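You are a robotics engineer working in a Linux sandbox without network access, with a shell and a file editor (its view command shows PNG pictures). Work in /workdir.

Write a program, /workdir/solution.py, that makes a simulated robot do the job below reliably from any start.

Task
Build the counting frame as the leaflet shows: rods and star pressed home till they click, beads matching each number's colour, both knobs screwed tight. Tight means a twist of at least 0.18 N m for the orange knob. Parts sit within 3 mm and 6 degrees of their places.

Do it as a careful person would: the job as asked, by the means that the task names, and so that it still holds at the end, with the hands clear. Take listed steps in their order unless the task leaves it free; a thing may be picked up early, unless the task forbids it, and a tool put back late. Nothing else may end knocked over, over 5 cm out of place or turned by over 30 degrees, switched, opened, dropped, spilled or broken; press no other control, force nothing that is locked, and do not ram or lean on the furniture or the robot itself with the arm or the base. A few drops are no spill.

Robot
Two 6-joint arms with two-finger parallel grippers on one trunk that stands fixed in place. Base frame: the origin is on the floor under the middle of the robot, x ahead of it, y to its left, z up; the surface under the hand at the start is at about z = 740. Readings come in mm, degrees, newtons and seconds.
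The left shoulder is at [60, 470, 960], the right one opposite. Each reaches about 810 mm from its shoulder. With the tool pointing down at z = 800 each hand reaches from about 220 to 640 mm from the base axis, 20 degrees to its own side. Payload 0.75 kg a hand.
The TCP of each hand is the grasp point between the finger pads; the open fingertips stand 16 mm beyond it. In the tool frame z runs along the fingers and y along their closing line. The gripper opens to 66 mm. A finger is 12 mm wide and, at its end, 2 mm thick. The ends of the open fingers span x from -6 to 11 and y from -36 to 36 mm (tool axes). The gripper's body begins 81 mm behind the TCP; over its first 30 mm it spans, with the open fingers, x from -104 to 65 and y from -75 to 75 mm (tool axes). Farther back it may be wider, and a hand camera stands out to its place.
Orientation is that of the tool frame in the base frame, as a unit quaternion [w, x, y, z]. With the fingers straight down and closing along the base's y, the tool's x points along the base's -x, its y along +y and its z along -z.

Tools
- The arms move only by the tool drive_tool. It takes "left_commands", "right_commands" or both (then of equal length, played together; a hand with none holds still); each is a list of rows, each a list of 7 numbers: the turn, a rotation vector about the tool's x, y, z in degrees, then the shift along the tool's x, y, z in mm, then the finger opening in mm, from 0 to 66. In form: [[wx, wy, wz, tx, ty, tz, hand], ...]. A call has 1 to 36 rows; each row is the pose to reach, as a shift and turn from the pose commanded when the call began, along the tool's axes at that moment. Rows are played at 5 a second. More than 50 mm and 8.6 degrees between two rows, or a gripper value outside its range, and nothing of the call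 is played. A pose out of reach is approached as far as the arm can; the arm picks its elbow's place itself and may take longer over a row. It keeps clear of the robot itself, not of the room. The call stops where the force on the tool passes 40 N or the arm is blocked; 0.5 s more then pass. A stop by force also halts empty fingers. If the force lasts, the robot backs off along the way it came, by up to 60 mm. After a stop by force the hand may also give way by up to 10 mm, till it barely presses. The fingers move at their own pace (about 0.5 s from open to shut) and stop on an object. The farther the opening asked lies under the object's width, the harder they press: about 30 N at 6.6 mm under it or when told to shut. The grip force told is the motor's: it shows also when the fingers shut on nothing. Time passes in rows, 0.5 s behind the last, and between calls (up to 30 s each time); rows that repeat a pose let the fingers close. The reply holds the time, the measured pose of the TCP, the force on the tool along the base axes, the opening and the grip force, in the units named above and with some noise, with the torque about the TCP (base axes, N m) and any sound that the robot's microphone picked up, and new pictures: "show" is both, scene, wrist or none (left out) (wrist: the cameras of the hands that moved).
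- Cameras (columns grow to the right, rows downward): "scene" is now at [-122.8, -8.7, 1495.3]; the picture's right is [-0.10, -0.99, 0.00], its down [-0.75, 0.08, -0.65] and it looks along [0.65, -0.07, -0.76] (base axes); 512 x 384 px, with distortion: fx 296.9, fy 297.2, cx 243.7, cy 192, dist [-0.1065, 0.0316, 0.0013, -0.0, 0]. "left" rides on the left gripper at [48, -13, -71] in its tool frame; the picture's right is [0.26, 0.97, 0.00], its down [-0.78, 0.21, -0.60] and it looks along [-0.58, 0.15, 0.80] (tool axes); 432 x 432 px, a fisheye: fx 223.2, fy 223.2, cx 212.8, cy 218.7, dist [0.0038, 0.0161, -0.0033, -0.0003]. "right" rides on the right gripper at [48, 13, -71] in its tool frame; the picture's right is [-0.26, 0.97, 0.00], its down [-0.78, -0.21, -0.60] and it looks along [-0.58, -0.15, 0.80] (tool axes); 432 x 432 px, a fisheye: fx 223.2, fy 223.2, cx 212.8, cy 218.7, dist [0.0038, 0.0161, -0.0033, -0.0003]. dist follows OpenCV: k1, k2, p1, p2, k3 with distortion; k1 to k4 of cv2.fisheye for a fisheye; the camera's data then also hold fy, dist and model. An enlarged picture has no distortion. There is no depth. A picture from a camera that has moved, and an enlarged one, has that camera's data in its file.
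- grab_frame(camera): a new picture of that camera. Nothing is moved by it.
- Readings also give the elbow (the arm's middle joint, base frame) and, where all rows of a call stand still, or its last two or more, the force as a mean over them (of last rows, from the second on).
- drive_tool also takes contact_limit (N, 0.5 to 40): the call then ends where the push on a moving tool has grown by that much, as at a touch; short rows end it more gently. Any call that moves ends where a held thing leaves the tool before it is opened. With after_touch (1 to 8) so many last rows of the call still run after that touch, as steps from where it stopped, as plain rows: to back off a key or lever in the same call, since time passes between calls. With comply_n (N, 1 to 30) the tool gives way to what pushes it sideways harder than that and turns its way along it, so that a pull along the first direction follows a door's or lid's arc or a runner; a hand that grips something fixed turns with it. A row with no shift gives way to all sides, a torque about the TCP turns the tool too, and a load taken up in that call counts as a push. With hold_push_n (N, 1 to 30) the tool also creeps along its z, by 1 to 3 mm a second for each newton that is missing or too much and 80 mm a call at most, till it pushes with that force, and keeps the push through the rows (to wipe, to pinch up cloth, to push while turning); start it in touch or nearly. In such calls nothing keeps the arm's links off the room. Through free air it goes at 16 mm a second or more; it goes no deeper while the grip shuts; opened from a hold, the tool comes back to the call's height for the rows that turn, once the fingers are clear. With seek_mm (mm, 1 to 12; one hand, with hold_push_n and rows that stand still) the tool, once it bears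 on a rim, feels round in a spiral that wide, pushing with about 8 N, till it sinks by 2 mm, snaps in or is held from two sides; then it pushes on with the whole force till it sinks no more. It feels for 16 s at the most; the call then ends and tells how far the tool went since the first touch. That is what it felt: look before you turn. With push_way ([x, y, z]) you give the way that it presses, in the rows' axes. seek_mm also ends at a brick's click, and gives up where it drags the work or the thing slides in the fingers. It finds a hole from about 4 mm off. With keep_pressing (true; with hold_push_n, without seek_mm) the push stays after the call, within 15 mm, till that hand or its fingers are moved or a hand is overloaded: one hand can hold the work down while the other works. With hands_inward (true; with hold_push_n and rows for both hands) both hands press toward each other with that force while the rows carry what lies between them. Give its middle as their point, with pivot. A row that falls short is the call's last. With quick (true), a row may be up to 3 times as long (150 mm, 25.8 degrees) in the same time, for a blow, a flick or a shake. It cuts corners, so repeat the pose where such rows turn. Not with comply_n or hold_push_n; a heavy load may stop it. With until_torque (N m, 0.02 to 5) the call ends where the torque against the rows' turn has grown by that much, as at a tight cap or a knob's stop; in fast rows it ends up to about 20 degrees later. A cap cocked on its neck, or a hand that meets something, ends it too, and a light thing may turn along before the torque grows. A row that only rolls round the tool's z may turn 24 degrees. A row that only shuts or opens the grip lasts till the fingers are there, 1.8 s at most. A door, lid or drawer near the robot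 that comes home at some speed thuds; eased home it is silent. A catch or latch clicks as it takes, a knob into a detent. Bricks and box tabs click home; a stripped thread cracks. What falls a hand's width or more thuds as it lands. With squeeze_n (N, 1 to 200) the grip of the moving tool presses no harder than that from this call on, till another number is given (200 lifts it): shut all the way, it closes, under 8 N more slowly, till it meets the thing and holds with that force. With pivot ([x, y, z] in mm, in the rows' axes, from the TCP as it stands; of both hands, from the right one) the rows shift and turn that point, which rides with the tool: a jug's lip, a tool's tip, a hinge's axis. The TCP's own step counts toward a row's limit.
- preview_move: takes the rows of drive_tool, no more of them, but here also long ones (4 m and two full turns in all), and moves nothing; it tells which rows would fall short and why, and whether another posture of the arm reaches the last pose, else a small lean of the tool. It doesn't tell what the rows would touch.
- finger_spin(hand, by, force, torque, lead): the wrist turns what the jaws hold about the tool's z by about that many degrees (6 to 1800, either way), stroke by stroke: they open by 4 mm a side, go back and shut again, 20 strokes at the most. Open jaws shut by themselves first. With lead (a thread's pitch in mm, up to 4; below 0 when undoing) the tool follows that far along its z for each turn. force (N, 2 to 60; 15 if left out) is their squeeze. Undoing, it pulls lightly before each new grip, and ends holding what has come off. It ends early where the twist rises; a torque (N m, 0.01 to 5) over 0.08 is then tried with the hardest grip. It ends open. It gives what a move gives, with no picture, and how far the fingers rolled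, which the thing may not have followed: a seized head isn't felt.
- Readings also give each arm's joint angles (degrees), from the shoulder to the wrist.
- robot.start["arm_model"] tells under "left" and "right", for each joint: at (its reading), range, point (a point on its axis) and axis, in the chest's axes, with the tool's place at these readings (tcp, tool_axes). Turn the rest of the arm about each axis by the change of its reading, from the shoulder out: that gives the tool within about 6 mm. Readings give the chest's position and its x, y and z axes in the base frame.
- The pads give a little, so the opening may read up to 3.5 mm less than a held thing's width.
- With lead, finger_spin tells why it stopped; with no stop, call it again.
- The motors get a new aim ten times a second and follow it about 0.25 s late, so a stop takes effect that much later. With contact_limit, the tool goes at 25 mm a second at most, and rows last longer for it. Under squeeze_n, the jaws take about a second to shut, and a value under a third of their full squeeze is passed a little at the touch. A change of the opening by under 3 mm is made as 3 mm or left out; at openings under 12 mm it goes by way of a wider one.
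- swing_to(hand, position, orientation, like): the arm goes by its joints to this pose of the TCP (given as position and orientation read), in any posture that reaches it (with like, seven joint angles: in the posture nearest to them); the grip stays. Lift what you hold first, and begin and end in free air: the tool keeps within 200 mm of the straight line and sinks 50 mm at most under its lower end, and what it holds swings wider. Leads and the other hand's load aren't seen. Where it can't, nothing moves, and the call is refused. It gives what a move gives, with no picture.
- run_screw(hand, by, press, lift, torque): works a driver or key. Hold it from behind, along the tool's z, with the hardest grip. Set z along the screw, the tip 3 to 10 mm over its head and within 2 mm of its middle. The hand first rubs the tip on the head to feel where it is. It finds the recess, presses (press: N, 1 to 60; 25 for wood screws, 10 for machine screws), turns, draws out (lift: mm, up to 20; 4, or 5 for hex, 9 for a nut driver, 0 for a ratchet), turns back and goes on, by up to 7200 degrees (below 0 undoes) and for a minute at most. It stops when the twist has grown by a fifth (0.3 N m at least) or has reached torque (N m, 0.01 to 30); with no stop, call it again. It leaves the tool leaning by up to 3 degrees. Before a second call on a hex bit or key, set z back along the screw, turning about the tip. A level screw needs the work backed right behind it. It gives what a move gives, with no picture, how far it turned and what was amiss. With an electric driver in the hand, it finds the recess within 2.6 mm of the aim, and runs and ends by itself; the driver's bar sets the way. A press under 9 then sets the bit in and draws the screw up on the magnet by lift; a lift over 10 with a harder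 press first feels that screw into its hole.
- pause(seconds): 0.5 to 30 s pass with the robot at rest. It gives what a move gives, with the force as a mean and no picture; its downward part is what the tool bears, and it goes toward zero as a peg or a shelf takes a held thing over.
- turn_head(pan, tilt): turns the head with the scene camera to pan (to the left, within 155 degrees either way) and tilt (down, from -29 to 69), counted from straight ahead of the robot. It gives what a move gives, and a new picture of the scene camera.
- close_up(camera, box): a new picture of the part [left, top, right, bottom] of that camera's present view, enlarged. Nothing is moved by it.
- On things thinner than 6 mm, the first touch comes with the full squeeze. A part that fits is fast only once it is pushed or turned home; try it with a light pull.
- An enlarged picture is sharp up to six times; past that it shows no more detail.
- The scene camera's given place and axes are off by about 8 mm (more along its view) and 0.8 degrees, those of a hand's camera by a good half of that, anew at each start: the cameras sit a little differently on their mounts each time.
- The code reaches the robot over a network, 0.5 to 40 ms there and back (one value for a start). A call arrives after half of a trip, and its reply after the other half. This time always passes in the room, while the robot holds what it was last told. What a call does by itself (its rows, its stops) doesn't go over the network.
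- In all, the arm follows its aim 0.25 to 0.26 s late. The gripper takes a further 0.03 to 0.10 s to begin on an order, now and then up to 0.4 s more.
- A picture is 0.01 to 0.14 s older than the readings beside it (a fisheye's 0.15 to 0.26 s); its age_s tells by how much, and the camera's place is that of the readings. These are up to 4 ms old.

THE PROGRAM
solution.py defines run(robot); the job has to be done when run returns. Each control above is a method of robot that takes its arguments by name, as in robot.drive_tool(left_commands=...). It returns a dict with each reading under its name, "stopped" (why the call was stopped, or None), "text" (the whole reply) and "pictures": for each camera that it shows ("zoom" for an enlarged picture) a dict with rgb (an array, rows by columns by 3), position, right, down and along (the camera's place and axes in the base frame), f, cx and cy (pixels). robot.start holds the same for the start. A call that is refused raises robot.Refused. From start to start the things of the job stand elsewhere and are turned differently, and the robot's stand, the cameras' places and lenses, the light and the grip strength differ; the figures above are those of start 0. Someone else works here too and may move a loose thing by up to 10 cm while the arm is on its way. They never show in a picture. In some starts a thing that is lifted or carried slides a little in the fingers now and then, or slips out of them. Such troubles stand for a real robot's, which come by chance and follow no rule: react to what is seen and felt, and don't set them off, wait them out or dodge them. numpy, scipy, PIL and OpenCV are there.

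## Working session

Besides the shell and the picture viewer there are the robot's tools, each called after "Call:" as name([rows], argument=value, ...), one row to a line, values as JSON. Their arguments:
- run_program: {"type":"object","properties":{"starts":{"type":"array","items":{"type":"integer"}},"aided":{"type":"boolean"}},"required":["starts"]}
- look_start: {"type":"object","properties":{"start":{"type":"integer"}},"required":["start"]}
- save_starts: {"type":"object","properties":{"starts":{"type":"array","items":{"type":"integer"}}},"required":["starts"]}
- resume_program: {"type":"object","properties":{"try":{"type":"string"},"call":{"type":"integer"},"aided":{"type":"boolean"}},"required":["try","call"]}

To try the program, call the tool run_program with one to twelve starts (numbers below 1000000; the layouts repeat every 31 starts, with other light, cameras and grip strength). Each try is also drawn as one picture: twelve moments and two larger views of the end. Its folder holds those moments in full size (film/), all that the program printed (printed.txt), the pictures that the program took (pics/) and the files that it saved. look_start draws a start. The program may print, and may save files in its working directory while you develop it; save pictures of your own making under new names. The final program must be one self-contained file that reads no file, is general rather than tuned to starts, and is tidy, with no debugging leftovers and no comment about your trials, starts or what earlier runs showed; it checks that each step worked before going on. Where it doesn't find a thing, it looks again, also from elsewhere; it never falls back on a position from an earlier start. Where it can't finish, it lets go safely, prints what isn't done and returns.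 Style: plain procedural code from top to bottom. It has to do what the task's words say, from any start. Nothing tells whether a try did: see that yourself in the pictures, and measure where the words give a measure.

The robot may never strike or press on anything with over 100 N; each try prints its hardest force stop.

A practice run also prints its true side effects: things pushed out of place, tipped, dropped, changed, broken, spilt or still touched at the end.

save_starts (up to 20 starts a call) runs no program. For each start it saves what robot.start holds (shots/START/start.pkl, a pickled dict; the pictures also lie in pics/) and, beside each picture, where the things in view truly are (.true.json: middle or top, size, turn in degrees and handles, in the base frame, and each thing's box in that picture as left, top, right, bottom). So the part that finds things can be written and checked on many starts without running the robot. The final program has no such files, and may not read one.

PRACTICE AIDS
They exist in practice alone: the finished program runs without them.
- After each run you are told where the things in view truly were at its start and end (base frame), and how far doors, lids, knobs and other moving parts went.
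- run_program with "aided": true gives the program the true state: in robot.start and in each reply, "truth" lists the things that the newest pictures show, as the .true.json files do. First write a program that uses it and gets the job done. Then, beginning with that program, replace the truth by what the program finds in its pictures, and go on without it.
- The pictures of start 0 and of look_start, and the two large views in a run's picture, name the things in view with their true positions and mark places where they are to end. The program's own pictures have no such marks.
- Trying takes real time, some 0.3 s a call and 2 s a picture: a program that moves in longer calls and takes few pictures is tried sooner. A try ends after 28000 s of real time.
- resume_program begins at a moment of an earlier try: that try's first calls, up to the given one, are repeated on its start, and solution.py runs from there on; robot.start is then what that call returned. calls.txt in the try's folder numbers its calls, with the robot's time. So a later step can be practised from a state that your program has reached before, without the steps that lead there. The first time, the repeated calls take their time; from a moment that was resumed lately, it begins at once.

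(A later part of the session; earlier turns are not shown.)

```bash
cd /workdir && cat src/h_hand.py src/h_search.py src/i_drag.py
```

```text
# ---------------------------------------------------------------- moving among things

FINGER_BOXES = np.array([[[-7, 0, 4], [9, 4, 16]], [[-11, 0, -20], [13, 9, 4]], [[-18, 0, -48], [18, 16, -20]], [[-26, 0, -81], [26, 25, -48]]], float)
BODY_BOXES = np.array([[[34, -26, -100], [63, 26, -58]], [[-45, -75, -112], [65, 75, -81]], [[-104, -30, -140], [-45, 30, -88]],
                       [[-55, -55, -260], [65, 55, -112]]], float)
CORNERS = grid([0, 1], [0, 1], [0, 1])


def hand_boxes(opening, load=None):
    """The hand and what it holds, as the low and high corners of boxes in the tool's frame."""
    finger = FINGER_BOXES + [0, opening / 2, 0]
    boxes = [finger, np.sort(finger * [1, -1, 1], 1), BODY_BOXES]
    if load:
        cloud = placed(load.grip, BALLS[load.kind][::2])
        boxes.append(np.stack([cloud[:, :3] - cloud[:, 3:], cloud[:, :3] + cloud[:, 3:]], 1))
    return np.vstack(boxes)


def clearance(pose, boxes, cloud):
    """How far the hand at this pose stays from the obstacles and from the robot's platform."""
    local = carry(inverse(pose), cloud[:, :3])
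    near = np.all((local > boxes[:, 0].min(0) - 40) & (local < boxes[:, 1].max(0) + 40), 1)
    outside = np.maximum(np.maximum(boxes[:, 0] - local[near, None], local[near, None] - boxes[:, 1]), 0)
    corners = carry(pose, boxes[:, None, 0] + CORNERS * (boxes[:, None, 1] - boxes[:, None, 0]))
    platform = np.maximum(corners[..., 0] - PLATFORM_EDGE, corners[..., 2] - PLATFORM_TOP).min()
    return min(np.min(length(outside) - cloud[near, 3:], initial=30.0), platform)


def lowest(pose, boxes):
    return carry(pose, boxes[:, None, 0] + CORNERS * (boxes[:, None, 1] - boxes[:, None, 0]))[..., 2].min()


def raised(arm, pose, height):
    """The joints for this pose lifted to a height, and drawn in as far as the arm's reach asks."""
    inward = level(bearing(arm.shoulder - pose[:3, 3]))
    for back in range(0, 200, 15):
        joints = joints_for(arm, shifted(pose, UP * max(height - pose[2, 3], 0) + inward * back))
        if joints[2] > JOINT_RANGE[2, 0] or height <= pose[2, 3]:
            break
    return joints


def between(start, end, stride=3.5):
    count = int(np.max(np.abs(end - start) * [1, 1, 1, 0.6, 0.6, 0.5]) / stride) + 1
    return list(np.linspace(start, end, count + 1)[1:])


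def travel(job, arm, goal, opening=None):
    """Goes to a pose in free air by the lowest way that is clear of everything."""
    if arm.adrift:
        swing(arm, arm.tool)
    cloud, boxes = obstacles(job), hand_boxes(arm.width if arm.load else max(arm.width, opening or 0), arm.load)

    def tightness(start, end):
        postures = between(start, end, 1.5)
        rooms = [min(clearance(pose, boxes, cloud), lowest(pose, boxes) - job.table - 8) for pose in true_tool(arm, np.array(postures))]
        return np.sum(np.maximum(18 - np.array(rooms), 0) ** 2) + 100 * max(-4 - min(map(room_of, postures)), 0)

    ways = []
    for height in np.arange(min(arm.tool[2, 3], goal[2, 3]), job.table + 380, 25):
        stops = [arm.joints, raised(arm, arm.tool, height), raised(arm, goal, height), joints_for(arm, goal)]
        costs = [tightness(start, end) for start, end in zip(stops, stops[1:])]
        ways.append((sum(costs), height, stops))
        if costs[1] < 10:
            break
    stops = min(ways, key=lambda way: way[:2])[2]
    log('   way', [(int(c), int(h)) for c, h, _ in ways])
    follow(arm, [joints for start, end in zip(stops, stops[1:]) if np.abs(end - start).max() > 0.05 for joints in between(start, end)] or stops[-1:], opening)


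def retire(job, arm):
    """Takes a hand out of the other's way and out of the head's view. A load is kept low and crosswise."""
    if arm.tool[1, 3] * arm.sign < 380 or arm.tool[0, 3] > 300:
        pose = frame([270, arm.sign * 430, TABLE + 210], tool_axes(90 * np.sign(-arm.joints[5]))) if arm.load else parked(arm)
        travel(job, arm, pose)
        swing(arm, pose)


def make_way(job, arm):
    retire(job, job.right if arm is job.left else job.left)


def nearest_arm(job, place):
    return min(job.left, job.right, key=lambda arm: length(place[:2] - arm.shoulder[:2]))


def lift(arm, rise, speed=10.0):
    follow(arm, [raised(arm, arm.tool, arm.tool[2, 3] + height) for height in np.linspace(0, rise, int(rise / speed) + 2)[1:]])


def commanded(arm):
    return backward(arm, arm.command)


def press(arm, pose, point, force, rows=8):
    """Presses down with a point of the tool's frame, harder row by row, while the tool heads for the pose."""
    joints = joints_for(arm, pose)
    lead = np.degrees(jacobian(arm, joints, carry(pose, point))[2]) * -force / 1000 / STIFFNESS
    start, end = commanded(arm), rest_command(arm, joints) + lead + 0.5 * droop(arm, joints)[1] * np.eye(6)[1]
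    return play(arm, [*np.linspace(start, end, rows + 1)[1:], end, end])


def come_down(arm, goal, point, correction, rise=10.0, speed=4.0):
    """Comes straight down to a pose, aiming beside it by a step about a point of the tool's frame. Gives the step that is missed."""
    tip = frame(point)
    aim = shifted(stepped(goal @ tip, correction) @ inverse(tip), 1.2 * level(bearing(goal[:3, 3] - arm.shoulder)) - 0.8 * UP)
    line(arm, shifted(aim, UP * rise), aim, speed=speed)
    return step_between(arm.tool @ tip, goal @ tip) * [1, 1, 1, 0, 0, 1]


def settle(arm, goal, point, tolerance, span=0.0, rise=10.0):
    """Comes down to a pose till that is exact, and gives the correction for the joints' friction.
    The span is how far the held thing stands out from the point."""
    correction, short = np.zeros(6), 0
    for gain in (0.7, 0.5, 0.4, 0.4):
        miss = come_down(arm, goal, point, correction, rise, max(rise / 5, 4.0))
        log('   settle', miss)
        short += miss[2] < -7
        if short == 2 or miss[2] < -16:
            raise Mishap(f'the {arm.side} hand came down on something')
        correction, rise = correction + gain * np.clip(miss, -6, 6), 10.0
        if length(miss[:2]) + span * abs(np.radians(miss[5])) < tolerance and abs(miss[2]) < 2.0:
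            break
    return correction


def set_grip(arm, opening):
    play(arm, [commanded(arm)] * 2, opening)


def let_go(arm, opening, rise=45.0):
    """Opens the fingers with the arm at ease, and lifts the hand off."""
    play(arm, [rest_command(arm, arm.joints)] * 2)
    set_grip(arm, opening)
    arm.load = None
    if rise:
        lift(arm, rise)


def pinches(arm, place, tilt):
    """Tool axes with a level closing line and this tilt, from all sides that the arm may come from."""
    swivels = range(-150, 151, 15) if tilt == 0 else range(-90, 91, 15)
    return [tool_axes(bearing(place - arm.shoulder) + swivel, tilt) for swivel in swivels]


def ease(arm, poses):
    """A mark for how well the arm's joints manage these poses; it falls steeply near their limits."""
    joints = np.array([joints_for(arm, pose) for pose in poses])
    room = min(map(room_of, joints))
    return min(room, 12) / 4 + 3 * min(room - 2, 0) - np.abs(joints[:, 3]).max() / 50 - np.abs(joints[:, 5]).max() / 150


# ---------------------------------------------------------------- looking again

def hand_views(job, places):
    """Views of these places on the table from above, each by the nearer hand's camera."""
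    for x, y in places:
        place = np.array([x, y, job.table])
        arm = nearest_arm(job, place)
        pose = None if arm.load else viewing_pose(arm, place, 340, 0, 5)
        if pose is not None:
            make_way(job, arm)
            travel(job, arm, pose, OPEN)
            yield look(job, arm, place + grid([-140, 140], [-140, 140], [0]))


def back_off(job):
    """Lifts the hands off whatever they were at. What they hold stays in them."""
    for arm in (job.left, job.right):
        if holding(arm):
            lift(arm, 40.0 * (arm.tool[2, 3] < job.table + 250))
        elif arm.tool[2, 3] < job.table + 250:
            let_go(arm, min(max(arm.width + 10, 24.0), OPEN), 40.0)
        else:
            arm.load = None


def find_base(job):
    """Notes where the base stands now. Where the head doesn't see it, the hands look for it."""
    retire(job, job.left)
    retire(job, job.right)
    found = base_from_head(job)
    if found is None:
        x, y = job.base[:2, 3]
        for view in hand_views(job, [(x, y), (x + 60, y - 60), (x + 60, y + 60), (x - 40, y - 100), (x - 40, y + 100)]):
            base = base_in_view(job, view, job.base)
            if base:
                found = view, base
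                break
        retire(job, job.left)
        retire(job, job.right)
    if found is None:
        raise Stuck('the base is not to be seen')
    add_placement(job, *found)


def hidden_parts(job, view, kind):
    """The parts of a kind in a view, with fallen rods too. Strips along the edges of known things count for less."""
    parts = parts_in_view(job, view, kind)
    if kind == 'rod':
        known = np.vstack([obstacles(job), balls(grid([LEAFLET_EDGE], range(-260, 261, 10), [job.table]), 12.0)])
        for rod in fallen_rods(job, view):
            rod.support *= 1 - 0.4 * in_line(view, placed(rod.pose, BALLS['rod'])[:, :3], known, 3.0) ** 2
            parts += [rod] * bool(rod.support > 0.45 and abs(rod.pose[1, 3]) < 450)
    return believable(job, view, parts)


def search(job, kind):
    """Looks for a part that the survey has missed: once more with the head's camera, then with the hands'."""
    places = [(x, side * y) for side in (1, -1) for x, y in ((230, 110), (420, 60), (280, 330), (540, 260), (540, 460))]
    for views in itertools.chain([head_views(job)], ([view] for view in hand_views(job, places))):
        found = distinct([part for view in views for part in hidden_parts(job, view, kind)])
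        log('search', kind, [(*p.pose[:3, 3].round().astype(int).tolist(), round(float(p.support), 2)) for p in found])
        if found:
            job.loose.append(found[0])
            return
    job.phantoms = []


# ---------------------------------------------------------------- bringing the base within reach
# The base is too far off for upright work and too heavy to lift. Drawn by a post, it follows like a trailer.

TRAILER, WORKING_PLACE = 225.0, 285 - 10j
PULLS = np.array([[post, heading, distance] for post in (0, 1) for heading in range(0, 360, 15) for distance in (20, 45, 80, 130, 190)], float)


def spots(states, points):
    """Where points of the base's top lie for states of x, y and yaw, as complex numbers."""
    return (states[..., 0] + 1j * states[..., 1])[..., None] + np.exp(1j * np.radians(states[..., 2:])) * (points[..., 0] + 1j * points[..., 1])


def pulled(states, pulls, share=1.0):
    """The states after pulls of post, heading and distance."""
    post = (POSTS[:, 0] + 1j * POSTS[:, 1])[pulls[..., 0].astype(int)]
    yaw, heading = np.radians(states[..., 2]), np.radians(pulls[..., 1])
    skew = wrap(yaw + np.angle(post) - heading, 2 * np.pi)
    turned = yaw + 2 * np.arctan(np.tan(skew / 2) * np.exp(-share * pulls[..., 2] / TRAILER)) - skew
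    middle = states[..., 0] + 1j * states[..., 1] + share * pulls[..., 2] * np.exp(1j * heading) + post * (np.exp(1j * yaw) - np.exp(1j * turned))
    return np.stack([middle.real, middle.imag, np.degrees(turned)], -1)


def crowding(states, cloud):
    """How far the base, with a margin round it, reaches into things or beyond the free part of the table."""
    local = (cloud[:, 0] + 1j * cloud[:, 1] - spots(states, np.zeros((1, 2)))) * np.exp(-1j * np.radians(states[..., 2:]))
    depth = np.minimum(BASE_HALF[0] - np.abs(local.real), BASE_HALF[1] - np.abs(local.imag)) + cloud[:, 3] + 12
    corners = spots(states, grid([-1, 1], [-1, 1]) * BASE_HALF[:2]).real
    return np.maximum.reduce([depth.max(-1, initial=0), 215 - corners.min(-1), corners.max(-1) - LEAFLET_EDGE])


def astray(states):
    """How far the base's ends are from standing across the table at the working place."""
    ends = spots(states, POSTS * [1, 0, 0]) - WORKING_PLACE
    return np.minimum(*(np.abs(ends - way * 1j * POSTS[:, 0]).max(-1) for way in (1, -1)))


def free_arms(job):
    return [arm for arm in (job.left, job.right) if not arm.load]


def plan_pull(job):
    """The first of the few pulls that best bring the base to the working place."""
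    cloud = np.vstack([job.rims[::2], *(placed(part.pose, BALLS[part.kind])[::5] for part in job.loose)])
    states, firsts, costs, best = job.placements[-1][None], np.zeros(1, int), np.zeros(1), []
    cloud = cloud[(np.abs(cloud[:, 1]) < 420) & (cloud[:, 2] < job.table + BASE_HEIGHT + 10)]
    for depth in range(5):
        before, pull = np.divmod(np.arange(len(states) * len(PULLS)), len(PULLS))
        after = pulled(states[before], PULLS[pull])
        hitch = np.stack([spots(state, POSTS[PULLS[pull, 0].astype(int), None])[:, 0] for state in (states[before], after)])
        reach = np.min([np.abs(hitch - complex(*arm.shoulder[:2])).max(0) for arm in free_arms(job)], 0)
        swung = np.abs(after[:, 2] - states[before, 2])
        cost = costs[before] + 14 + 0.03 * PULLS[pull, 2] + 0.15 * np.maximum(reach - 620, 0) + 0.3 * swung * (swung > 25)
        order = np.argsort(np.where((reach < 715) & (swung < 36), cost + astray(after), np.inf))[:1500]
        order = order[(reach[order] < 715) & (swung[order] < 36)]
        start = crowding(states, cloud)[before[order]]
        for share in (0.33, 0.67, 1.0):
            cost[order] += 1.5 * np.maximum(crowding(pulled(states[before[order]], PULLS[pull[order]], share), cloud) - start * (1 - share), 0)
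        order = order[np.argsort(cost[order] + astray(after[order]))]
        order = order[np.sort(np.unique(np.round(after[order] / [20, 20, 8]), axis=0, return_index=True)[1])][:120]
        if not len(order):
            break
        states, firsts, costs = after[order], (pull[order] if depth == 0 else firsts[before[order]]), cost[order]
        best += zip(costs + 3 * np.maximum(astray(states) - 12, 0), firsts)
    if not best:
        raise Stuck('neither post of the base is within reach')
    return PULLS[min(best)[1]]


def plan_post_grip(job, pull):
    """The arm and the poses at which it takes the post and lets it go."""
    number, way = int(pull[0]), level(pull[1]) * pull[2]
    post, cloud, plans = carry(job.base, POSTS[number]), obstacles(job, number), []
    own, swung = placed(frame(post), POST_BALLS), pulled(job.placements[-1], pull)[2] - job.placements[-1][2]
    for arm, tilt, height in itertools.product(free_arms(job), (0, 15, 30, 45), (35, 50, 65, 82)):
        if length(post[:2] - arm.shoulder[:2]) > 760:
            continue
        for axes in pinches(arm, post, tilt):
            start = frame(post + UP * height, axes)
            end = frame(start[:3, 3] + way, turn(UP * swung) @ axes)
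            mark = ease(arm, [start, end, shifted(start, UP * (160 - height)), shifted(end, UP * (160 - height))])
            mark += 3 * abs(axes[:, 1] @ unit(way)) - height / 25
            if mark > max([plan[0] for plan in plans], default=-60):
                room = min(clearance(start, hand_boxes(40), cloud), clearance(start, hand_boxes(40)[8:], own))
                plans += [(mark + 1.5 * min(room - 6, 0), arm, start, end)] * bool(room > 0)
    if not plans:
        raise Stuck('no hand can take the base by a post')
    return max(plans, key=lambda plan: plan[0])[1:]


def pull_base(job, pull):
    """Makes one pull, unless the post is no longer where it was seen."""
    arm, start, end = plan_post_grip(job, pull)
    make_way(job, arm)
    rise = job.base[2, 3] + 160 - start[2, 3]
    travel(job, arm, shifted(start, UP * rise), 40.0)
    tip = job.base @ frame(POSTS[int(pull[0])] + UP * STUD_TOP)
    post = fitted([look(job, arm, carry(tip, [[0, 0, 0], [0, 0, -50]]), 20)], 'post', tip, [5, 5, 1, 1, 1, 0.1], (7, 4, 2.5, 1.5, 1))
    log('post', arm.side, 'support', post.support, 'shift', post.pose[:3, 3] - tip[:3, 3], 'joints', arm.joints)
    if post.support < 0.3:
        return
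    shift = (post.pose[:3, 3] - tip[:3, 3]) * [1, 1, 0]
    settle(arm, shifted(start, shift), np.zeros(3), 2.5, rise=rise)
    set_grip(arm, SHUT)
    log('grip', arm.width, arm.reply[arm.side + '_grasp_force'])
    if 12 < arm.width < 22:
        line(arm, shifted(end, shift), speed=10.0)
        log('pulled', step_between(shifted(end, shift), arm.tool), arm.width, arm.force)
    let_go(arm, 40.0, rise)


def bring_base(job):
    """Draws the base till it stands across the table at the working place, within both arms' reach."""
    mishaps, distances = 0, []
    for _ in range(16):
        distances.append(astray(job.placements[-1]))
        stalled = distances[-1] < 115 and min(distances[:-4], default=np.inf) < distances[-1] + 10
        if distances[-1] < 24 or stalled or mishaps == 3:
            break
        pull = plan_pull(job)
        log('state', job.placements[-1], 'pull', pull, 'expect', pulled(job.placements[-1], pull))
        try:
            pull_base(job, pull)
        except Mishap as mishap:
            print(f'While drawing the base: {mishap}.')
            log('MISHAP', mishap)
            mishaps += 1
            back_off(job)
        find_base(job)
    if astray(job.placements[-1]) > 125:
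        raise Stuck('the base could not be brought within reach')


def set_up_base(job):
    """Brings the base to the working place, and refines the calibration there."""
    bring_base(job)
    job.lane = LANE[:0]
    for arm in free_arms(job):
        sight_base(job, arm, ((300, 0, 15, 0), (300, 30, 20, 50), (300, -30, 20, -40)))
        swing(arm, parked(arm))
    log('calibration', calibrate(job), job.placements[-1], job.table)
```

```bash
cd /workdir && cat src/k_place.py src/l_fasten.py
```

```text
# ---------------------------------------------------------------- putting a held part onto the frame
# A seat is the pose that a part has on the finished frame, in the base's frame.

ROD_TOP, RAIL_TOP, STROKE = 108.0, 110.0, 155.0
# The height at which a part's lower end first meets what it goes on or into, how much lower it is tried,
# and how much lower it has to get to be on.
ENTRY = {'rod': (0.0, 9.0, 5.0), 'rail': (STUD_TOP, 8.0, 5.0), 'knob': (STUD_TOP, 2.0, 0.7), 'star': (RAIL_TOP + PEG_HEIGHT, 8.0, 3.5),
         **dict.fromkeys(COLOURS, (ROD_TOP, 12.0, 6.0))}


def round_about(radius):
    return [radius * level(angle) for angle in np.linspace(0, 360, int(4 * radius), endpoint=False)]


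# The offsets that are tried, in groups with a new measurement before each. A rod that misses swings in the fingers.
CENTRE = [np.zeros(3)]
ROD_TRIES = [[offset] for offset in CENTRE * 3 + round_about(1.2)]
OTHER_TRIES = [CENTRE * 2 + round_about(radius) for radius in (1.1, 1.1, 2.1, 3.0)]


def first_touch(kind, seat):
    """The pose over its seat at which a part begins to go on."""
    return shifted(seat, UP * (ENTRY[kind][0] + HEIGHTS[kind] / 2 - seat[2, 3]))


def railed(job):
    return any(part.kind == 'rail' for part in job.built)


def frame_shape(job):
    """The digits and holes of the base with the studs and rods that stand free on it."""
    columns = [('post', post + UP * STUD_TOP, -7 if railed(job) else -50) for post in POSTS]
    columns += [('rod', part.pose[:3, 3], 30) for part in job.built if part.kind == 'rod' and not railed(job)]

    def shape(eye):
        return base_shape(job.empty_holes)(eye) + [(points[points[:, 2] > least] + place, tangents[points[:, 2] > least], edge)
                                                    for kind, place, least in columns for points, tangents, edge in shape_of(kind)(eye - place)]
    return shape


def look_at_frame(job, arm, seat):
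    """The base's pose as the hand's camera finds it round a seat, or None."""
    along = np.clip(seat[0, 3], -45, 45)
    view = look(job, arm, carry(job.base, np.vstack([grid([along - 50, along + 50], [-50, 22], [0]), seat[:3, 3]])), 8)
    for shift in [np.zeros(3)] + [distance * level(angle) for distance in (7, 14) for angle in range(0, 360, 45)]:
        base = fit([view], new_part(frame_shape(job), shifted(job.base, shift), [8, 8, 1, 0.2, 0.2, 4]), (5, 4, 3, 2, 1, 1))
        if base.count > max(45, 0.72 * len(gather_edges(view, base, 3.0)[0])):
            log('frame', base.support, base.count, len(gather_edges(view, base, 3.0)[0]), shift, step_between(job.base, base.pose))
            DEV.frame(view, base)
            if length(carry(base.pose, POSTS) - carry(job.base, POSTS)).max() > 3:
                job.base = frame([*base.pose[:2, 3], job.base[2, 3]], yaw=yaw_of(base.pose))
            return base.pose
    return None


def approach(job, arm, kind, seat, pose, opening=None):
    """Goes to 35 mm over a pose and gives the base's pose as measured from there. Where the hand or
    the rail hides the digits, that is done from the side first."""
    behind = carry(inverse(job.base) @ pose, arm.mount[:3, 3])[1] - POSTS[0, 1]
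    if arm.load and kind == 'rail':
        aside = 50.0 * (behind > 0)
    else:
        aside = -max(behind + 15, 0) * (kind == 'rail' or railed(job))
    for vantage in ([0, aside, 35], [0, min(aside, 0) - 40, 60], [-0.5 * seat[0, 3], min(aside, 0) - 60, 80]):
        place = shifted(pose, job.base[:3, :3] @ vantage)
        travel(job, arm, true_tool(arm, raised(arm, shifted(place, -UP), place[2, 3])), opening)
        base = look_at_frame(job, arm, seat)
        if base is not None:
            if length(np.subtract(vantage, UP * 35)) > 15:
                line(arm, shifted(pose, UP * 35))
            return base
    raise Mishap('the base is not where it was')


def hover(job, arm, seat):
    """Brings the held part over its seat and measures both. Gives the tool's pose at first touch."""
    load = arm.load
    if load.kind == 'rod':
        look_at_held_rod(job, arm)
    for _ in range(3):
        touches = spun(job.base @ first_touch(load.kind, seat), load.kind)
        mark, pose = best_pose(job, arm, [touch @ inverse(load.grip) for touch in touches], arm.width + 8, obstacles(job), 35)
        log('hover', mark, None if pose is None else joints_for(arm, pose))
        if mark < -30:
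            break
        touch = inverse(job.base) @ pose @ load.grip
        base = approach(job, arm, load.kind, touch, pose)
        if load.kind != 'rod':
            look_at_load(job, arm)
        exact = base @ touch @ inverse(load.grip)
        step = step_between(pose, exact)
        if length(step[:3]) < 15 and length(step[3:]) < 7:
            return exact
    raise Mishap(f'the {load.kind} sits askew in the hand')


def lower_end(load):
    return carry(load.grip, -UP * HEIGHTS[load.kind] / 2)


def sunk(arm, pose, point):
    """How far a point of the tool's frame lies under its place at this pose."""
    return (carry(pose, point) - carry(arm.tool, point))[2]


def roll(arm, angle, **options):
    """Turns the last joint alone to this angle. Tells whether that was stopped."""
    start = commanded(arm)
    end = np.append(start[:5], angle)
    stopped = play(arm, [*np.linspace(start, end, int(abs(angle - start[5]) / 23) + 2)[1:], end], **options)
    if stopped:
        arm.command = forward(arm, np.append(start[:5], arm.joints[5]))
    return bool(stopped)


def mate(arm, pose, offsets):
    """Lowers the held part past its first touch, at each of these offsets till it goes on.
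    Gives the tool's pose at first touch as corrected, or None."""
    kind, point = arm.load.kind, lower_end(arm.load)
    _, depth, enough = ENTRY[kind]
    correction = settle(arm, shifted(pose, UP * 5), point, 2.0 if kind in COLOURS else 0.9, POSTS[1, 0] * (kind == 'rail'), 25.0)
    for offset in offsets:
        miss = come_down(arm, shifted(pose, offset - UP * depth), point, correction, depth + 10)
        log('   mate', offset, miss, 'depth', depth + miss[2], arm.force, arm.width)
        if not holding(arm):
            raise Mishap(f'the {kind} slipped out')
        if sunk(arm, pose, point) > enough:
            return shifted(pose, (offset + correction[:3]) * [1, 1, 0])
        correction += 0.3 * np.clip(miss, -2, 2) * [1, 1, 0, 0, 0, 1]
    return None


def start_thread(arm, pose):
    """Sets the held knob on its stud and turns it with a light push. Tells whether it went onto the thread."""
    point = lower_end(arm.load)
    _, depth, enough = ENTRY['knob']
    correction = settle(arm, shifted(pose, UP * 4), point, 0.8, rise=25.0)
    miss = come_down(arm, shifted(pose, -UP * depth), point, correction, depth + 10)
    log('   mate knob', miss, 'depth', depth + miss[2], arm.force, arm.width)
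    press(arm, shifted(pose, -UP), point, 6, 2)
    log('   thread', carry(arm.tool, point) - carry(pose, point), arm.force)
    angle = commanded(arm)[5]
    roll(arm, STROKE, until_torque=0.12)
    log('   thread', carry(arm.tool, point) - carry(pose, point), arm.force, arm.width)
    if holding(arm) and sunk(arm, pose, point) < enough and not roll(arm, angle - 20, until_torque=0.12):
        return False
    let_go(arm, 40.0, 0.0)
    return True


def press_home(arm, pose, point, forces):
    """Presses with each of these forces till there is a click, or till the hand slips past its pose."""
    for force in forces:
        if arm.clicked or sunk(arm, pose, point) > 3 or press(arm, pose, point, force, 4):
            break
        log('   press', force, carry(pose, point) - carry(arm.tool, point), arm.force, arm.clicked)


def slide_on(job, arm, pose, seat):
    """Takes a part that has gone on down toward its seat and lets it go. Tells whether it went down."""
    kind, point = arm.load.kind, lower_end(arm.load)
    depth = first_touch(kind, seat)[2, 3] - seat[2, 3]
    if kind in COLOURS:
        cloud, boxes = obstacles(job), hand_boxes(40.0)
        depth = max([deep for deep in range(20, 50, 5) if deep < depth - 2 and clearance(shifted(pose, -UP * deep), boxes, cloud) > 5], default=20)
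    line(arm, shifted(pose, -UP * (depth + 3 * (kind == 'rail'))), speed=4.0)
    log('slid', depth, sunk(arm, pose, point), arm.force)
    if sunk(arm, pose, point) < (10 if kind in COLOURS else depth - 8):
        return False
    if kind in ('rod', 'star'):
        press_home(arm, shifted(pose, -UP * depth), point, (9, 15, 20))
    let_go(arm, min(PINCH[kind][2] + 12, OPEN), depth + 25.0 if kind in COLOURS else 45.0)
    return True


def put_on(job, arm, seat):
    """Puts the held part on its seat."""
    arm.clicked, kind = False, arm.load.kind
    if kind == 'knob':
        for offset in CENTRE * 2 + round_about(1.2):
            if start_thread(arm, shifted(hover(job, arm, seat), offset)):
                return
            lift(arm, 35.0, 6.0)
    else:
        for offsets in ROD_TRIES if kind == 'rod' else OTHER_TRIES:
            pose = mate(arm, hover(job, arm, seat), offsets)
            if pose is not None and slide_on(job, arm, pose, seat):
                return
            lift(arm, 35.0, 6.0)
    raise Mishap(f'the {kind} does not go on')


# ---------------------------------------------------------------- making fast and checking

TIGHT = 0.18


def go_over(job, arm, kind, seat, height, opening):
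    """Hovers over the place at this height on a seat, as upright as may be. Gives the pose with
    the fingertips on that place, and the base's pose as measured."""
    make_way(job, arm)
    place, cloud, plans = carry(job.base @ seat, UP * height), obstacles(job), []
    for tilt in (0, 10, 20, 30, 40):
        mark, pose = best_pose(job, arm, [frame(place - axes @ FINGERTIP, axes) for axes in pinches(arm, place, tilt)], 4.0, cloud, 35)
        plans.append((mark - tilt / 10, pose))
    pose = max(plans, key=lambda plan: plan[0])[1]
    return pose, approach(job, arm, kind, seat, pose, opening)


def off_seat(seen, base, seat):
    """The step from its seat to where a part is seen, with the turn taken as the least that its symmetry allows."""
    return min((step_between(pose, seen.pose) for pose in spun(base @ seat, seen.kind)), key=lambda step: length(step[3:]))


def press_on_top(job, kind, seat):
    """Presses a rod or the star home with the shut fingertips. Tells whether it clicked."""
    arm = nearest_arm(job, (job.base @ seat)[:3, 3])
    pose, base = go_over(job, arm, kind, seat, HEIGHTS[kind] / 2 + 1.5, 30.0)
    top = carry(pose, FINGERTIP)
    seen = look_at_part(job, arm, Record(kind=kind, pose=base @ shifted(seat, 1.5 * UP)))
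    if seen is None:
        return False
    if kind == 'star' and (abs(off_seat(seen, base, seat)[5]) > 4 or length(off_seat(seen, base, seat)[:3]) > 6):
        job.loose.append(seen)
        return False
    aside, home = ((carry(place, UP * HEIGHTS[kind] / 2) - top) * [1, 1, 0] for place in (seen.pose, base @ seat))
    log('on top', arm.side, aside, home, np.degrees(np.arccos(min(-pose[2, 2], 1))))
    set_grip(arm, 2.0)
    correction = settle(arm, shifted(pose, aside + UP * 5), FINGERTIP, 1.0, rise=25.0)
    come_down(arm, shifted(pose, aside - UP * 5), FINGERTIP, correction, 14.0)
    arm.clicked = False
    press_home(arm, shifted(pose, home - 2 * UP), FINGERTIP, (10, 17, 23, 28, 33, 38))
    let_go(arm, 2.0, 30.0)
    if not arm.clicked:
        raise Mishap(f'the {kind} did not click')
    return True


def twist_felt(arm, steps):
    """The mean twist against the last joint while that turns on by small steps."""
    twists = []
    for _ in range(steps):
        roll(arm, commanded(arm)[5] + 4.0)
        twists.append(-np.dot(arm.reply[arm.side + '_moment'], arm.tool[:3, 2]))
    log('twists', np.array(twists))
    return np.mean(twists[1:])


def grip_knob(job, arm, knob, angle):
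    """Looks at the knob on its stud and grips it in line with the tool, with the last joint at this angle.
    Gives the knob as seen."""
    roll(arm, angle)
    seen = look_at_part(job, arm, knob)
    if seen is None:
        raise Mishap('the knob is not where it was')
    height, depth, _ = PINCH['knob']
    pose = frame(seen.pose[:3, 3] + UP * (height + depth), tool_axes(yaw_of(arm.tool) + 180))
    miss = carry(pose, UP * depth) - carry(arm.tool, UP * depth)
    if length(miss[:2]) > 1.2 or abs(miss[2]) > 2.5:
        settle(arm, pose, UP * depth, 0.9, rise=max(-miss[2], 8.0))
    set_grip(arm, SHUT)
    log('knob grip', arm.width, miss, carry(pose, UP * depth) - carry(arm.tool, UP * depth))
    if not 22 < arm.width < 31:
        let_go(arm, 40.0)
        raise Mishap('the fingers missed the knob')
    return seen


def screw_tight(job, seat):
    """Turns the knob on its stud, stroke by stroke, till it is down and tight. Tells whether it was on its thread."""
    knob = Record(kind='knob', pose=job.base @ shifted(seat, 5 * UP))
    arm = nearest_arm(job, knob.pose[:3, 3])
    if length(arm.tool[:3, 3] - knob.pose[:3, 3]) > 30:
        base = go_over(job, arm, 'knob', seat, 17.0, 40.0)[1]
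        knob = look_at_part(job, arm, Record(kind='knob', pose=base @ shifted(seat, 3 * UP)))
        if knob is None:
            return False
        step = off_seat(knob, base, seat)
        log('knob off', step)
        if length(step[:2]) > 3.5 or step[2] > 9.5:
            job.loose.append(knob)
            return False
    met, twists = False, []
    for _ in range(12):
        if met:
            roll(arm, -60.0)
            friction = twist_felt(arm, 4)
        knob = grip_knob(job, arm, knob, commanded(arm)[5] if met else -STROKE)
        height = knob.pose[2, 3] - (job.base @ seat)[2, 3]
        log('knob height', height, met)
        if met:
            twists.append(twist_felt(arm, 7) - friction)
            log('TWIST', twists[-1], friction)
            if height < 2.5 and (twists[-1] > TIGHT * 1.1 or np.sum(np.array(twists) > 0.1) == 3):
                let_go(arm, 40.0)
                if max(twists) < TIGHT:
                    print(f'A knob turns no further with this grip, at a twist of about {max(twists):.2f} N m.')
                return True
        if height > 9.5 or len(twists) > 3:
            break
        met = roll(arm, STROKE, until_torque=0.1) or height < 0.3
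        let_go(arm, 40.0, 0.0)
    let_go(arm, 40.0)
    raise Mishap('a knob does not screw down')


def bead_seated(job, arm, kind, seat):
    place = (job.base @ seat)[:3, 3]
    base = look_at_frame(job, arm, seat) if length(arm.tool[:2, 3] - place[:2]) < 60 else None
    if base is None:
        base = go_over(job, arm, kind, seat, STUD_TOP - seat[2, 3], 40.0)[1]
    seen = fitted([look(job, arm, place, 26)], kind, base @ seat, [1, 1, 0.7, 1, 1, 0.1], (2.5, 1.5, 1))
    log('seated', kind, seen.support, seen.count, step_between(base @ seat, seen.pose))
    return seen.support > 0.28


def rail_seated(job, arm, seat):
    """Whether the rail lies on the posts. One that hangs on the studs counts as loose again."""
    base = go_over(job, arm, 'rail', seat, 15.0, 40.0)[1]
    seen = look_at_part(job, arm, Record(kind='rail', pose=base @ seat)) or look_at_part(job, arm, Record(kind='rail', pose=base @ first_touch('rail', seat)))
    if seen is None:
        return False
    step = off_seat(seen, base, seat)
    log('rail off', step)
    if length(step[:3]) + POSTS[1, 0] * np.radians(length(np.cross(step[3:], base[:3, 0]))) < 3.5:
        return True
    job.loose.append(seen)
    return False


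def made_fast(job, arm, kind, seat):
    """Does what is left to do for a part on its seat. Tells whether it is there and finished."""
    if kind in ('rod', 'star'):
        return arm.clicked or press_on_top(job, kind, seat)
    if kind == 'knob':
        return screw_tight(job, seat)
    return rail_seated(job, arm, seat) if kind == 'rail' else bead_seated(job, arm, kind, seat)
```

```bash
cd /workdir && cat src/d_base.py src/e_calibration.py exp/dev.py exp/full.py exp/drop.py exp/e17.py tools/sum.sh; ls exp tools; ls | head -80
```

```text
# ---------------------------------------------------------------- the base
# Its frame lies in the middle of its top, with x from digit 1 to digit 4 and y toward the back.

BASE_HEIGHT, BASE_HALF = 30.0, np.array([145.0, 60.0, 0.0])
COLOURS = ('purple', 'blue', 'red', 'green')
HOLES = np.array([[along, 18.0, 0.0] for along in (-75, -25, 25, 75)])
POSTS = np.array([[along, 18.0, 0.0] for along in (-122, 122)])
STUD_TOP = 117.0
DIGIT_STROKES = (
    [[(-7, 8.9), (0.4, 14.9), (0.3, -15)], [(-7, -15), (7.7, -15)]],
    [[(-8.2, 9.5), (-6.2, 12.6), (-3.4, 14.3), (0.2, 15), (3.8, 14), (7, 11.3), (8.3, 7.4), (8.1, 4.1), (6.5, 1.2),
      (-9.1, -15), (8.4, -15.1)]],
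    [[(-7.2, 11.4), (-4.6, 13.9), (0, 15), (3.6, 14.2), (7, 11.6), (8.2, 6.9), (6.7, 3.8), (4.3, 1.7), (0.9, 0.5), (-2.1, 0.6)],
     [(0.4, 0.7), (4.4, -0.4), (7.8, -3.4), (8.8, -8.4), (6.9, -12), (3.9, -14.3), (-1.1, -15.2), (-5.1, -13.9), (-7.9, -11.3)]],
    [[(4.6, -14.9), (4.7, 14.8), (-10.4, -6.2), (9.9, -6.2)]])


def distance_to_segments(points, starts, ends):
    """The distance of each point from the nearest of these line segments."""
    spans, offsets = ends - starts, points[..., None, :] - starts
    share = np.clip(np.sum(offsets * spans, -1) / np.maximum(np.sum(spans * spans, -1), 1e-9), 0, 1)
    return length(offsets - share[..., None] * spans).min(-1)


def stroke_outline(strokes, middle, radius=2.69):
    """The outline of a digit that is drawn with a round pen."""
    starts = np.array([[*point, 0.0] for stroke in strokes for point in stroke[:-1]]) + middle
    ends = np.array([[*point, 0.0] for stroke in strokes for point in stroke[1:]]) + middle
    pieces = [ring(corner, radius, 7) for corner in np.unique(np.vstack([starts, ends]), axis=0)]
    for start, end in [*zip(starts, ends), *zip(ends, starts)]:
        count, way = max(round(length(end - start) / 2.5), 1), unit(end - start)
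        points = start + np.outer((np.arange(count) + 0.5) / count, end - start) + radius * np.cross(way, UP)
        pieces.append((points, np.tile(way, (count, 1))))
    points, tangents = map(np.vstack, zip(*pieces))
    outside = distance_to_segments(points + 0.8 * np.cross(tangents, UP), starts, ends) > radius + 0.79
    return points[outside], tangents[outside]


DIGITS = [(*stroke_outline(strokes, hole - [0, 50, 0]), colour) for strokes, hole, colour in zip(DIGIT_STROKES, HOLES, COLOURS)]
DIGIT_MIDDLES = np.array([points.mean(0) for points, _, _ in DIGITS])
BASE_FACE = np.array([[along, across, 0.0] for along in (-88, 88) for across in (-52, 25)])


def base_shape(empty_holes):
    holes = [(*map(np.vstack, zip(*[ring(hole, 4.18) for hole in HOLES[empty_holes]])), 'hole')] if empty_holes else []
    return lambda eye: DIGITS + holes


def base_guesses(view, height):
    """Poses of the base at which patches of the digits' paints stand in a row, the best first."""
    spots = [patches(view, painted(view.image, colour), height, 40, 520) for colour in COLOURS]
    guesses = []
    for first, second in itertools.combinations(range(4), 2):
        model = DIGIT_MIDDLES[second] - DIGIT_MIDDLES[first]
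        for one, other in itertools.product(spots[first], spots[second]):
            scale = length(other - one) / length(model)
            if not 0.75 < scale < 1.33:
                continue
            axes = turn(UP * (bearing(other - one) - bearing(model)))
            places = one + scale * (DIGIT_MIDDLES - DIGIT_MIDDLES[first]) @ axes.T
            misses = np.array([min(length(found - place), default=99) for found, place in zip(spots, places)])
            if np.sum(misses < 9) >= 3:
                middle = view.pose[:3, 3] + (places.mean(0) - view.pose[:3, 3]) / scale
                guesses.append((np.minimum(misses, 9).sum(), frame(middle - axes @ DIGIT_MIDDLES.mean(0), axes)))
    return [pose for _, pose in sorted(guesses, key=lambda guess: guess[0])]


def base_in_view(job, view, expected=None):
    """The base as fitted in a view, or None. It is sought where expected, then by its digits."""
    shape, best = base_shape(job.empty_holes), None
    guesses = base_guesses(view, job.table + BASE_HEIGHT)[:4]
    for guess in guesses if expected is None else [expected] + guesses:
        part = fit([view], new_part(shape, guess, [10, 10, 10, 4, 4, 4]), (6, 4, 3, 2, 1, 1))
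        if part.support > 0.45 and part.count > 70 and (best is None or part.count > best.count):
            best = part
            if part.support > 0.7:
                break
    return best


# ---------------------------------------------------------------- calibration
# Every view of the base tells where a camera truly was. From these follow the errors of the joints
# and of the cameras' mounts. A new placement begins whenever the base may have moved.

ARM_SPREAD = np.array([0.8] * 3 + [2.5] * 3 + [0.25] * 9 + [3.5, 3.5, 5.0, 0.3, 0.3, 0.3])
SCENE_SPREAD = np.array([8.0, 8.0, 16.0, 0.8, 0.8, 0.8])


def add_sighting(job, view, base):
    doubt = np.linalg.inv(base.certainty + 1e-3 * np.eye(6)) + np.diag([0.2] * 3 + [0.04] * 3) ** 2
    if view.joints is not None:
        slack = 0.07 * jacobian(view.camera, view.joints, base.pose[:3, 3])
        doubt += slack @ slack.T
    job.sightings.append(Record(camera=view.camera, joints=view.joints, seen=inverse(view.pose) @ base.pose,
                                weight=np.linalg.inv(np.linalg.cholesky(doubt)), placement=len(job.placements) - 1))


def calibration_misfits(values, job):
    """How badly the sightings agree, given the cameras' errors, the table's height and the placements."""
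    placements = np.array([frame([x, y, values[48] + BASE_HEIGHT], yaw=yaw) for x, y, yaw in values[49:].reshape(-1, 3)])
    misfits = []
    for camera, error in zip((job.left, job.right, job.scene), np.split(values[:48], [21, 42])):
        own = [sighting for sighting in job.sightings if sighting.camera is camera]
        if not own:
            continue
        if camera is job.scene:
            eyes = camera.given @ stepped(np.eye(4), error)
        else:
            joints = np.array([sighting.joints for sighting in own])
            eyes = forward(camera, joints + joint_errors(joints, error)) @ stepped(camera.mount, error[15:])
        steps = step_between(placements[[sighting.placement for sighting in own]], eyes @ np.array([sighting.seen for sighting in own]))
        misfits.append(np.einsum('nij,nj->ni', np.array([sighting.weight for sighting in own]), steps))
    prior = np.r_[values[:48] / np.r_[ARM_SPREAD, ARM_SPREAD, SCENE_SPREAD], (values[48] - TABLE) / 1.0]
    return np.r_[np.vstack(misfits).ravel(), prior]


def calibrate(job):
    """Fits the errors to all sightings, and tells how many times its expected size the misfit is."""
    values = np.r_[job.left.error, job.right.error, job.scene.error, job.table, np.ravel(job.placements)]
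    result = least_squares(calibration_misfits, values, args=(job,), method='lm', ftol=1e-5)
    values = result.x
    job.left.error, job.right.error, job.scene.error = np.split(values[:48], [21, 42])
    job.table, job.placements = values[48], list(values[49:].reshape(-1, 3))
    x, y, yaw = job.placements[-1]
    job.base = frame([x, y, job.table + BASE_HEIGHT], yaw=yaw)
    for arm in (job.left, job.right):
        arm.tool = true_tool(arm, arm.joints)
    return np.sqrt(np.sum(result.fun ** 2) / (6 * len(job.sightings)))


def viewing_pose(arm, target, distance, swivel=0.0, tilt=20.0, roll=0.0):
    """A pose from which the hand's camera sees the target past its fingertips, or None."""
    heading = bearing(target - arm.shoulder) + swivel * arm.sign
    for more in range(0, 25, 3):
        axes = tool_axes(heading, tilt + more, roll * arm.sign)
        pose = frame(target - axes @ (unit([-0.15, 0.04 * arm.sign, 1]) * distance + arm.mount[:3, 3]), axes)
        pose[2, 3] = max(pose[2, 3], TABLE + 210)
        if room_in_joints(arm, pose) > 4:
            return pose
    return None


def base_from_head(job):
    """Finds the base with the head's camera. Gives the close view and the fit, or None."""
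    regions = [[[x, y + across, job.table] for x in (near, near + 330) for across in (-220, 220)]
               for near, y in ((370, 0), (190, 0), (300, -200), (300, 200))]
    for region in ([carry(job.base, BASE_FACE * 1.3)] if job.base is not None else []) + regions:
        base = base_in_view(job, look(job, job.scene, region))
        if base and base.pose[0, 3] < 700:
            view = look(job, job.scene, carry(base.pose, BASE_FACE), 8)
            base = base_in_view(job, view, base.pose)
            if base:
                return view, base
    return None


def add_placement(job, view, base):
    job.placements.append(np.array([*base.pose[:2, 3], yaw_of(base.pose)]))
    job.base = frame([*base.pose[:2, 3], job.table + BASE_HEIGHT], yaw=yaw_of(base.pose))
    add_sighting(job, view, base)


def sight_base(job, arm, stations):
    """Views the base from these stations of a hand's camera, and tells how many showed it."""
    face, count = carry(job.base, BASE_FACE), 0
    for station in stations:
        pose = viewing_pose(arm, face.mean(0), *station)
        if pose is None or not swing(arm, pose):
            continue
        view = look(job, arm, face, 12 if arm.error.any() else 45)
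        base = base_in_view(job, view)
        if base:
            add_sighting(job, view, base)
            count += 1
    return count


def learn_errors(job):
    """Calibrates both arms and all cameras on the base where it stands."""
    stations = ((330, 0, 15, 0), (320, 40, 25, 75), (470, 25, 35, -60), (480, -10, 35, 40), (330, -45, 25, -75), (300, -15, 5, 60))
    for _ in range(3):
        job.sightings, job.placements = [], []
        found = base_from_head(job)
        if found is None:
            continue
        add_placement(job, *found)
        counts = []
        for arm in (job.left, job.right):
            counts.append(sight_base(job, arm, stations))
            swing(arm, parked(arm))
        if min(counts) >= 4 and calibrate(job) < 2.5:
            return
        job.left.error, job.right.error, job.scene.error, job.table = np.zeros(21), np.zeros(21), np.zeros(6), TABLE
    raise Stuck('the base is not seen well enough to calibrate the cameras on it')


def new_job(robot):
    """Parks the arms, so that the head's camera sees the whole table, and sets up the records."""
    job = Record(robot=robot, left=new_arm(robot, 'left'), right=new_arm(robot, 'right'), table=TABLE, base=None,
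                 empty_holes=[0, 1, 2, 3], loose=[], built=[], phantoms=[], rims=np.zeros((0, 4)), holder=np.zeros((0, 4)), lane=LANE)
    for arm in (job.left, job.right):
        swing(arm, parked(arm))
    picture = robot.turn_head(pan=0, tilt=50)['pictures']['scene']
    job.scene = Record(side='scene', lens=picture, given=picture_pose(picture), error=np.zeros(6), balance=None)
    return job


import pickle, time, os, traceback
np.set_printoptions(precision=2, suppress=True, linewidth=200)
LOG = open('log.txt', 'w')
DEV = Record(calls=0, clock=0, views=0)
def log(*a): print(f'[{DEV.calls} {DEV.clock:.0f}s]', *[round(x, 2) if isinstance(x, float) else x for x in a], file=LOG, flush=True)
class Spy:
    def __init__(self, robot): self.robot, self.start, self.Refused = robot, robot.start, robot.Refused
    def __getattr__(self, name):
        def call(**kw):
            r = getattr(self.robot, name)(**kw); DEV.calls += 1; DEV.clock = r.get('clock', DEV.clock); DEV.last = r
            extra = [l for l in r['text'].split('\n') if l and not l.startswith(('left_', 'right_', 'chest', 'head', 'clock', 'left j', 'right j', 'picture'))]
            extra = [l.replace('(the readings are from after the stop); the commanded pose is now the measured one', '') for l in extra if not l.startswith('stops so far')]
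            if extra and name != 'close_up': log('  *', name, ' | '.join(extra)[:400])
            return r
        return call
def checkpoint(job, name):
    for p in job.loose + job.phantoms + job.built + [a.load for a in (job.left, job.right) if a.load]: p.shape = None
    rb = job.robot; job.robot = job.left.robot = job.right.robot = None
    pickle.dump((job, DEV.calls), open(f'ck_{name}.pkl', 'wb')); job.robot = job.left.robot = job.right.robot = rb; log('CHECKPOINT', name)
def restore(robot, path):
    job, DEV.calls = pickle.load(open(path, 'rb')); job.robot = job.left.robot = job.right.robot = robot; job.left.adrift = job.right.adrift = True; job.left.clicked = job.right.clicked = job.left.still = job.right.still = False; return job
_look = look
def look(job, camera, points, margin=0.0):
    v = _look(job, camera, points, margin); DEV.views += 1; v.number = DEV.calls; v.pose0 = v.pose
    os.makedirs('v', exist_ok=True)
    pickle.dump(dict(png=cv2.imencode('.png', np.clip(v.image, 0, 255).astype(np.uint8))[1], side=camera.side, focal=v.focal, centre=v.centre, pose=v.pose, joints=v.joints,
                     tool=getattr(camera, 'tool', None), base=job.base), open(f'v/{DEV.calls}.pkl', 'wb'))
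    return v
_fitted = fitted
def fitted(views, kind, pose, spread, *a, **k):
    p = _fitted(views, kind, pose, spread, *a, **k)
    if len(views) == 1 and hasattr(views[0], 'number') and (views[0].camera.side != 'scene' or p.support > .6):
        with open('fits.pkl', 'ab') as f: pickle.dump((views[0].number, kind, pose, views[0].pose0 @ inverse(views[0].pose) @ p.pose, p.support), f)
    return p
def _frame(view, base):
    with open('frames.pkl', 'ab') as f:
        pickle.dump((view.number, base.pose, base.shape(carry(inverse(base.pose), view.pose[:3, 3]))), f)
DEV.frame = _frame
def final_pictures(job):
    look(job, job.scene, carry(job.base, grid([-150, 150], [-65, 65], [0, 135])))
def final_check(job):
    name, kind, seat = STEPS[-1]
    arm = nearest_arm(job, job.base[:3, 3])
    base = go_over(job, arm, kind, seat, 8.0, 40.0)[1]
    seen = look_at_part(job, arm, Record(kind=kind, pose=base @ seat))
    log('FINAL star off', None if seen is None else off_seat(seen, base, seat))
    retire(job, arm)
_print = print
def print(*a, **k):
    if k: _print(*a, **k)
def run(robot):
    robot = Spy(robot); job = new_job(robot)
    try: build(job); log('ALL DONE'); final_check(job)
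    except Exception: log('FAILED', traceback.format_exc())
    try: empty_hands(job); final_pictures(job)
    except Exception: log('FAILED', traceback.format_exc())


# fault injection: opens the fingers somewhere along a loaded travel
DROP = Record(armed=False, rng=None, plan={}, count={})
_follow, _travel = follow, travel
def travel(job, arm, goal, opening=None):
    if DROP.rng is None: DROP.rng = np.random.default_rng(int(abs(job.robot.start['left_position'][0] * 1000)))
    if arm.load and length(goal[:2, 3] - arm.tool[:2, 3]) > 120:
        k = arm.load.kind; DROP.count[k] = DROP.count.get(k, 0) + 1
        DROP.armed = DROP.count[k] in DROP.plan.get(k, ())
    _travel(job, arm, goal, opening); DROP.armed = False
def follow(arm, path, opening=None):
    if DROP.armed and len(path) > 4:
        DROP.armed = False
        cut = int(np.clip(DROP.rng.uniform(0.1, 1.05) * len(path), 1, len(path) - 1)); last = arm.joints; cs = []
        for joints in path:
            hang, friction = droop(arm, joints); cs.append(joints - hang + friction * np.clip((joints - last) / 0.1, -1, 1)); last = joints
        play(arm, cs[:cut]); log('INJECTED DROP', arm.load.kind, (arm.tool @ arm.load.grip)[:3, 3])
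        play(arm, [cs[cut - 1]] * 3, arm.width + 12); play(arm, [cs[cut - 1]] * 3, SHUT)
        raise Mishap('the held thing left the tool')
    _follow(arm, path, opening)
_new_job = new_job
def new_job(robot):
    x = robot.start['left_position'][0], robot.start['right_position'][0]
    for (a, b), plan in PLANS.items():
        if abs(a - x[0]) + abs(b - x[1]) < 1.5: DROP.plan = plan
    log('PLAN', DROP.plan)
    return _new_job(robot)
PLANS = {(320.4, 275.2): {'rod': (1, 3), 'purple': (1,), 'red': (2,), 'knob': (1,), 'star': (1,), 'rail': (1,)}, (376.9, 342.2): {'rod': (2,), 'blue': (1,), 'green': (2,), 'knob': (2,), 'star': (1,), 'rail': (1,)}, (324.7, 336.3): {'rod': (4,), 'red': (1, 3), 'green': (4,), 'knob': (3,), 'star': (1,), 'rail': (1,)}, (333.5, 344.2): {'rod': (1,), 'purple': (1,), 'green': (1,), 'knob': (1,), 'star': (1,)}, (325.0, 329.3): {'rod': (3,), 'blue': (2,), 'green': (3,), 'knob': (2,), 'rail': (1,)}, (377.4, 332.4): {'rod': (2, 4), 'red': (2,), 'knob': (1,), 'star': (1,)}}
#!/bin/bash
for d in /workdir/runs/$1_*; do echo "== $(basename $d) $(grep -m1 -oE '^\[[0-9 s]+\] grip [0-9. ]+$' $d/log.txt)"; grep -E "MISHAP|FAILED|ALL DONE|TWIST|NOT THERE|Stuck|Error|FINAL|  \* " $d/log.txt | grep -vE "heard: snap$|torque grew|stops so far: [0-9]+, the hardest at [0-9]+ N$" | cut -c1-${2:-170} | head -${3:-14}; done
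exp:
dev.py
drop.py
e1.py
e10.py
e11.py
e12.py
e13.py
e14.py
e15.py
e16.py
e17.py
e2.py
e3.py
e4.py
e5.py
e6.py
e7.py
e8.py
e9.py
full.py
top.py

tools:
cal1.py
cal2.py
cal2b.py
cal3.py
cal4.py
det.py
drag.py
dv.py
ed.py
frames.py
grid.py
lg.sh
lint.py
lying.py
mont.py
offsurvey.py
plain.py
plain2.py
plain3.py
plot.py
rods.py
rods2.py
rodset.py
shp.py
sum.sh
sys1.py
&1
build.sh
cal.pkl
core.py
exp
lib0.py
lv.py
mot0.py
pics
rodset.pkl
runs
shots
sight.pkl
solution.py
src
src_037b
src_old
start0
strokes.pkl
tools
view
vis0.py
x0.pkl
```

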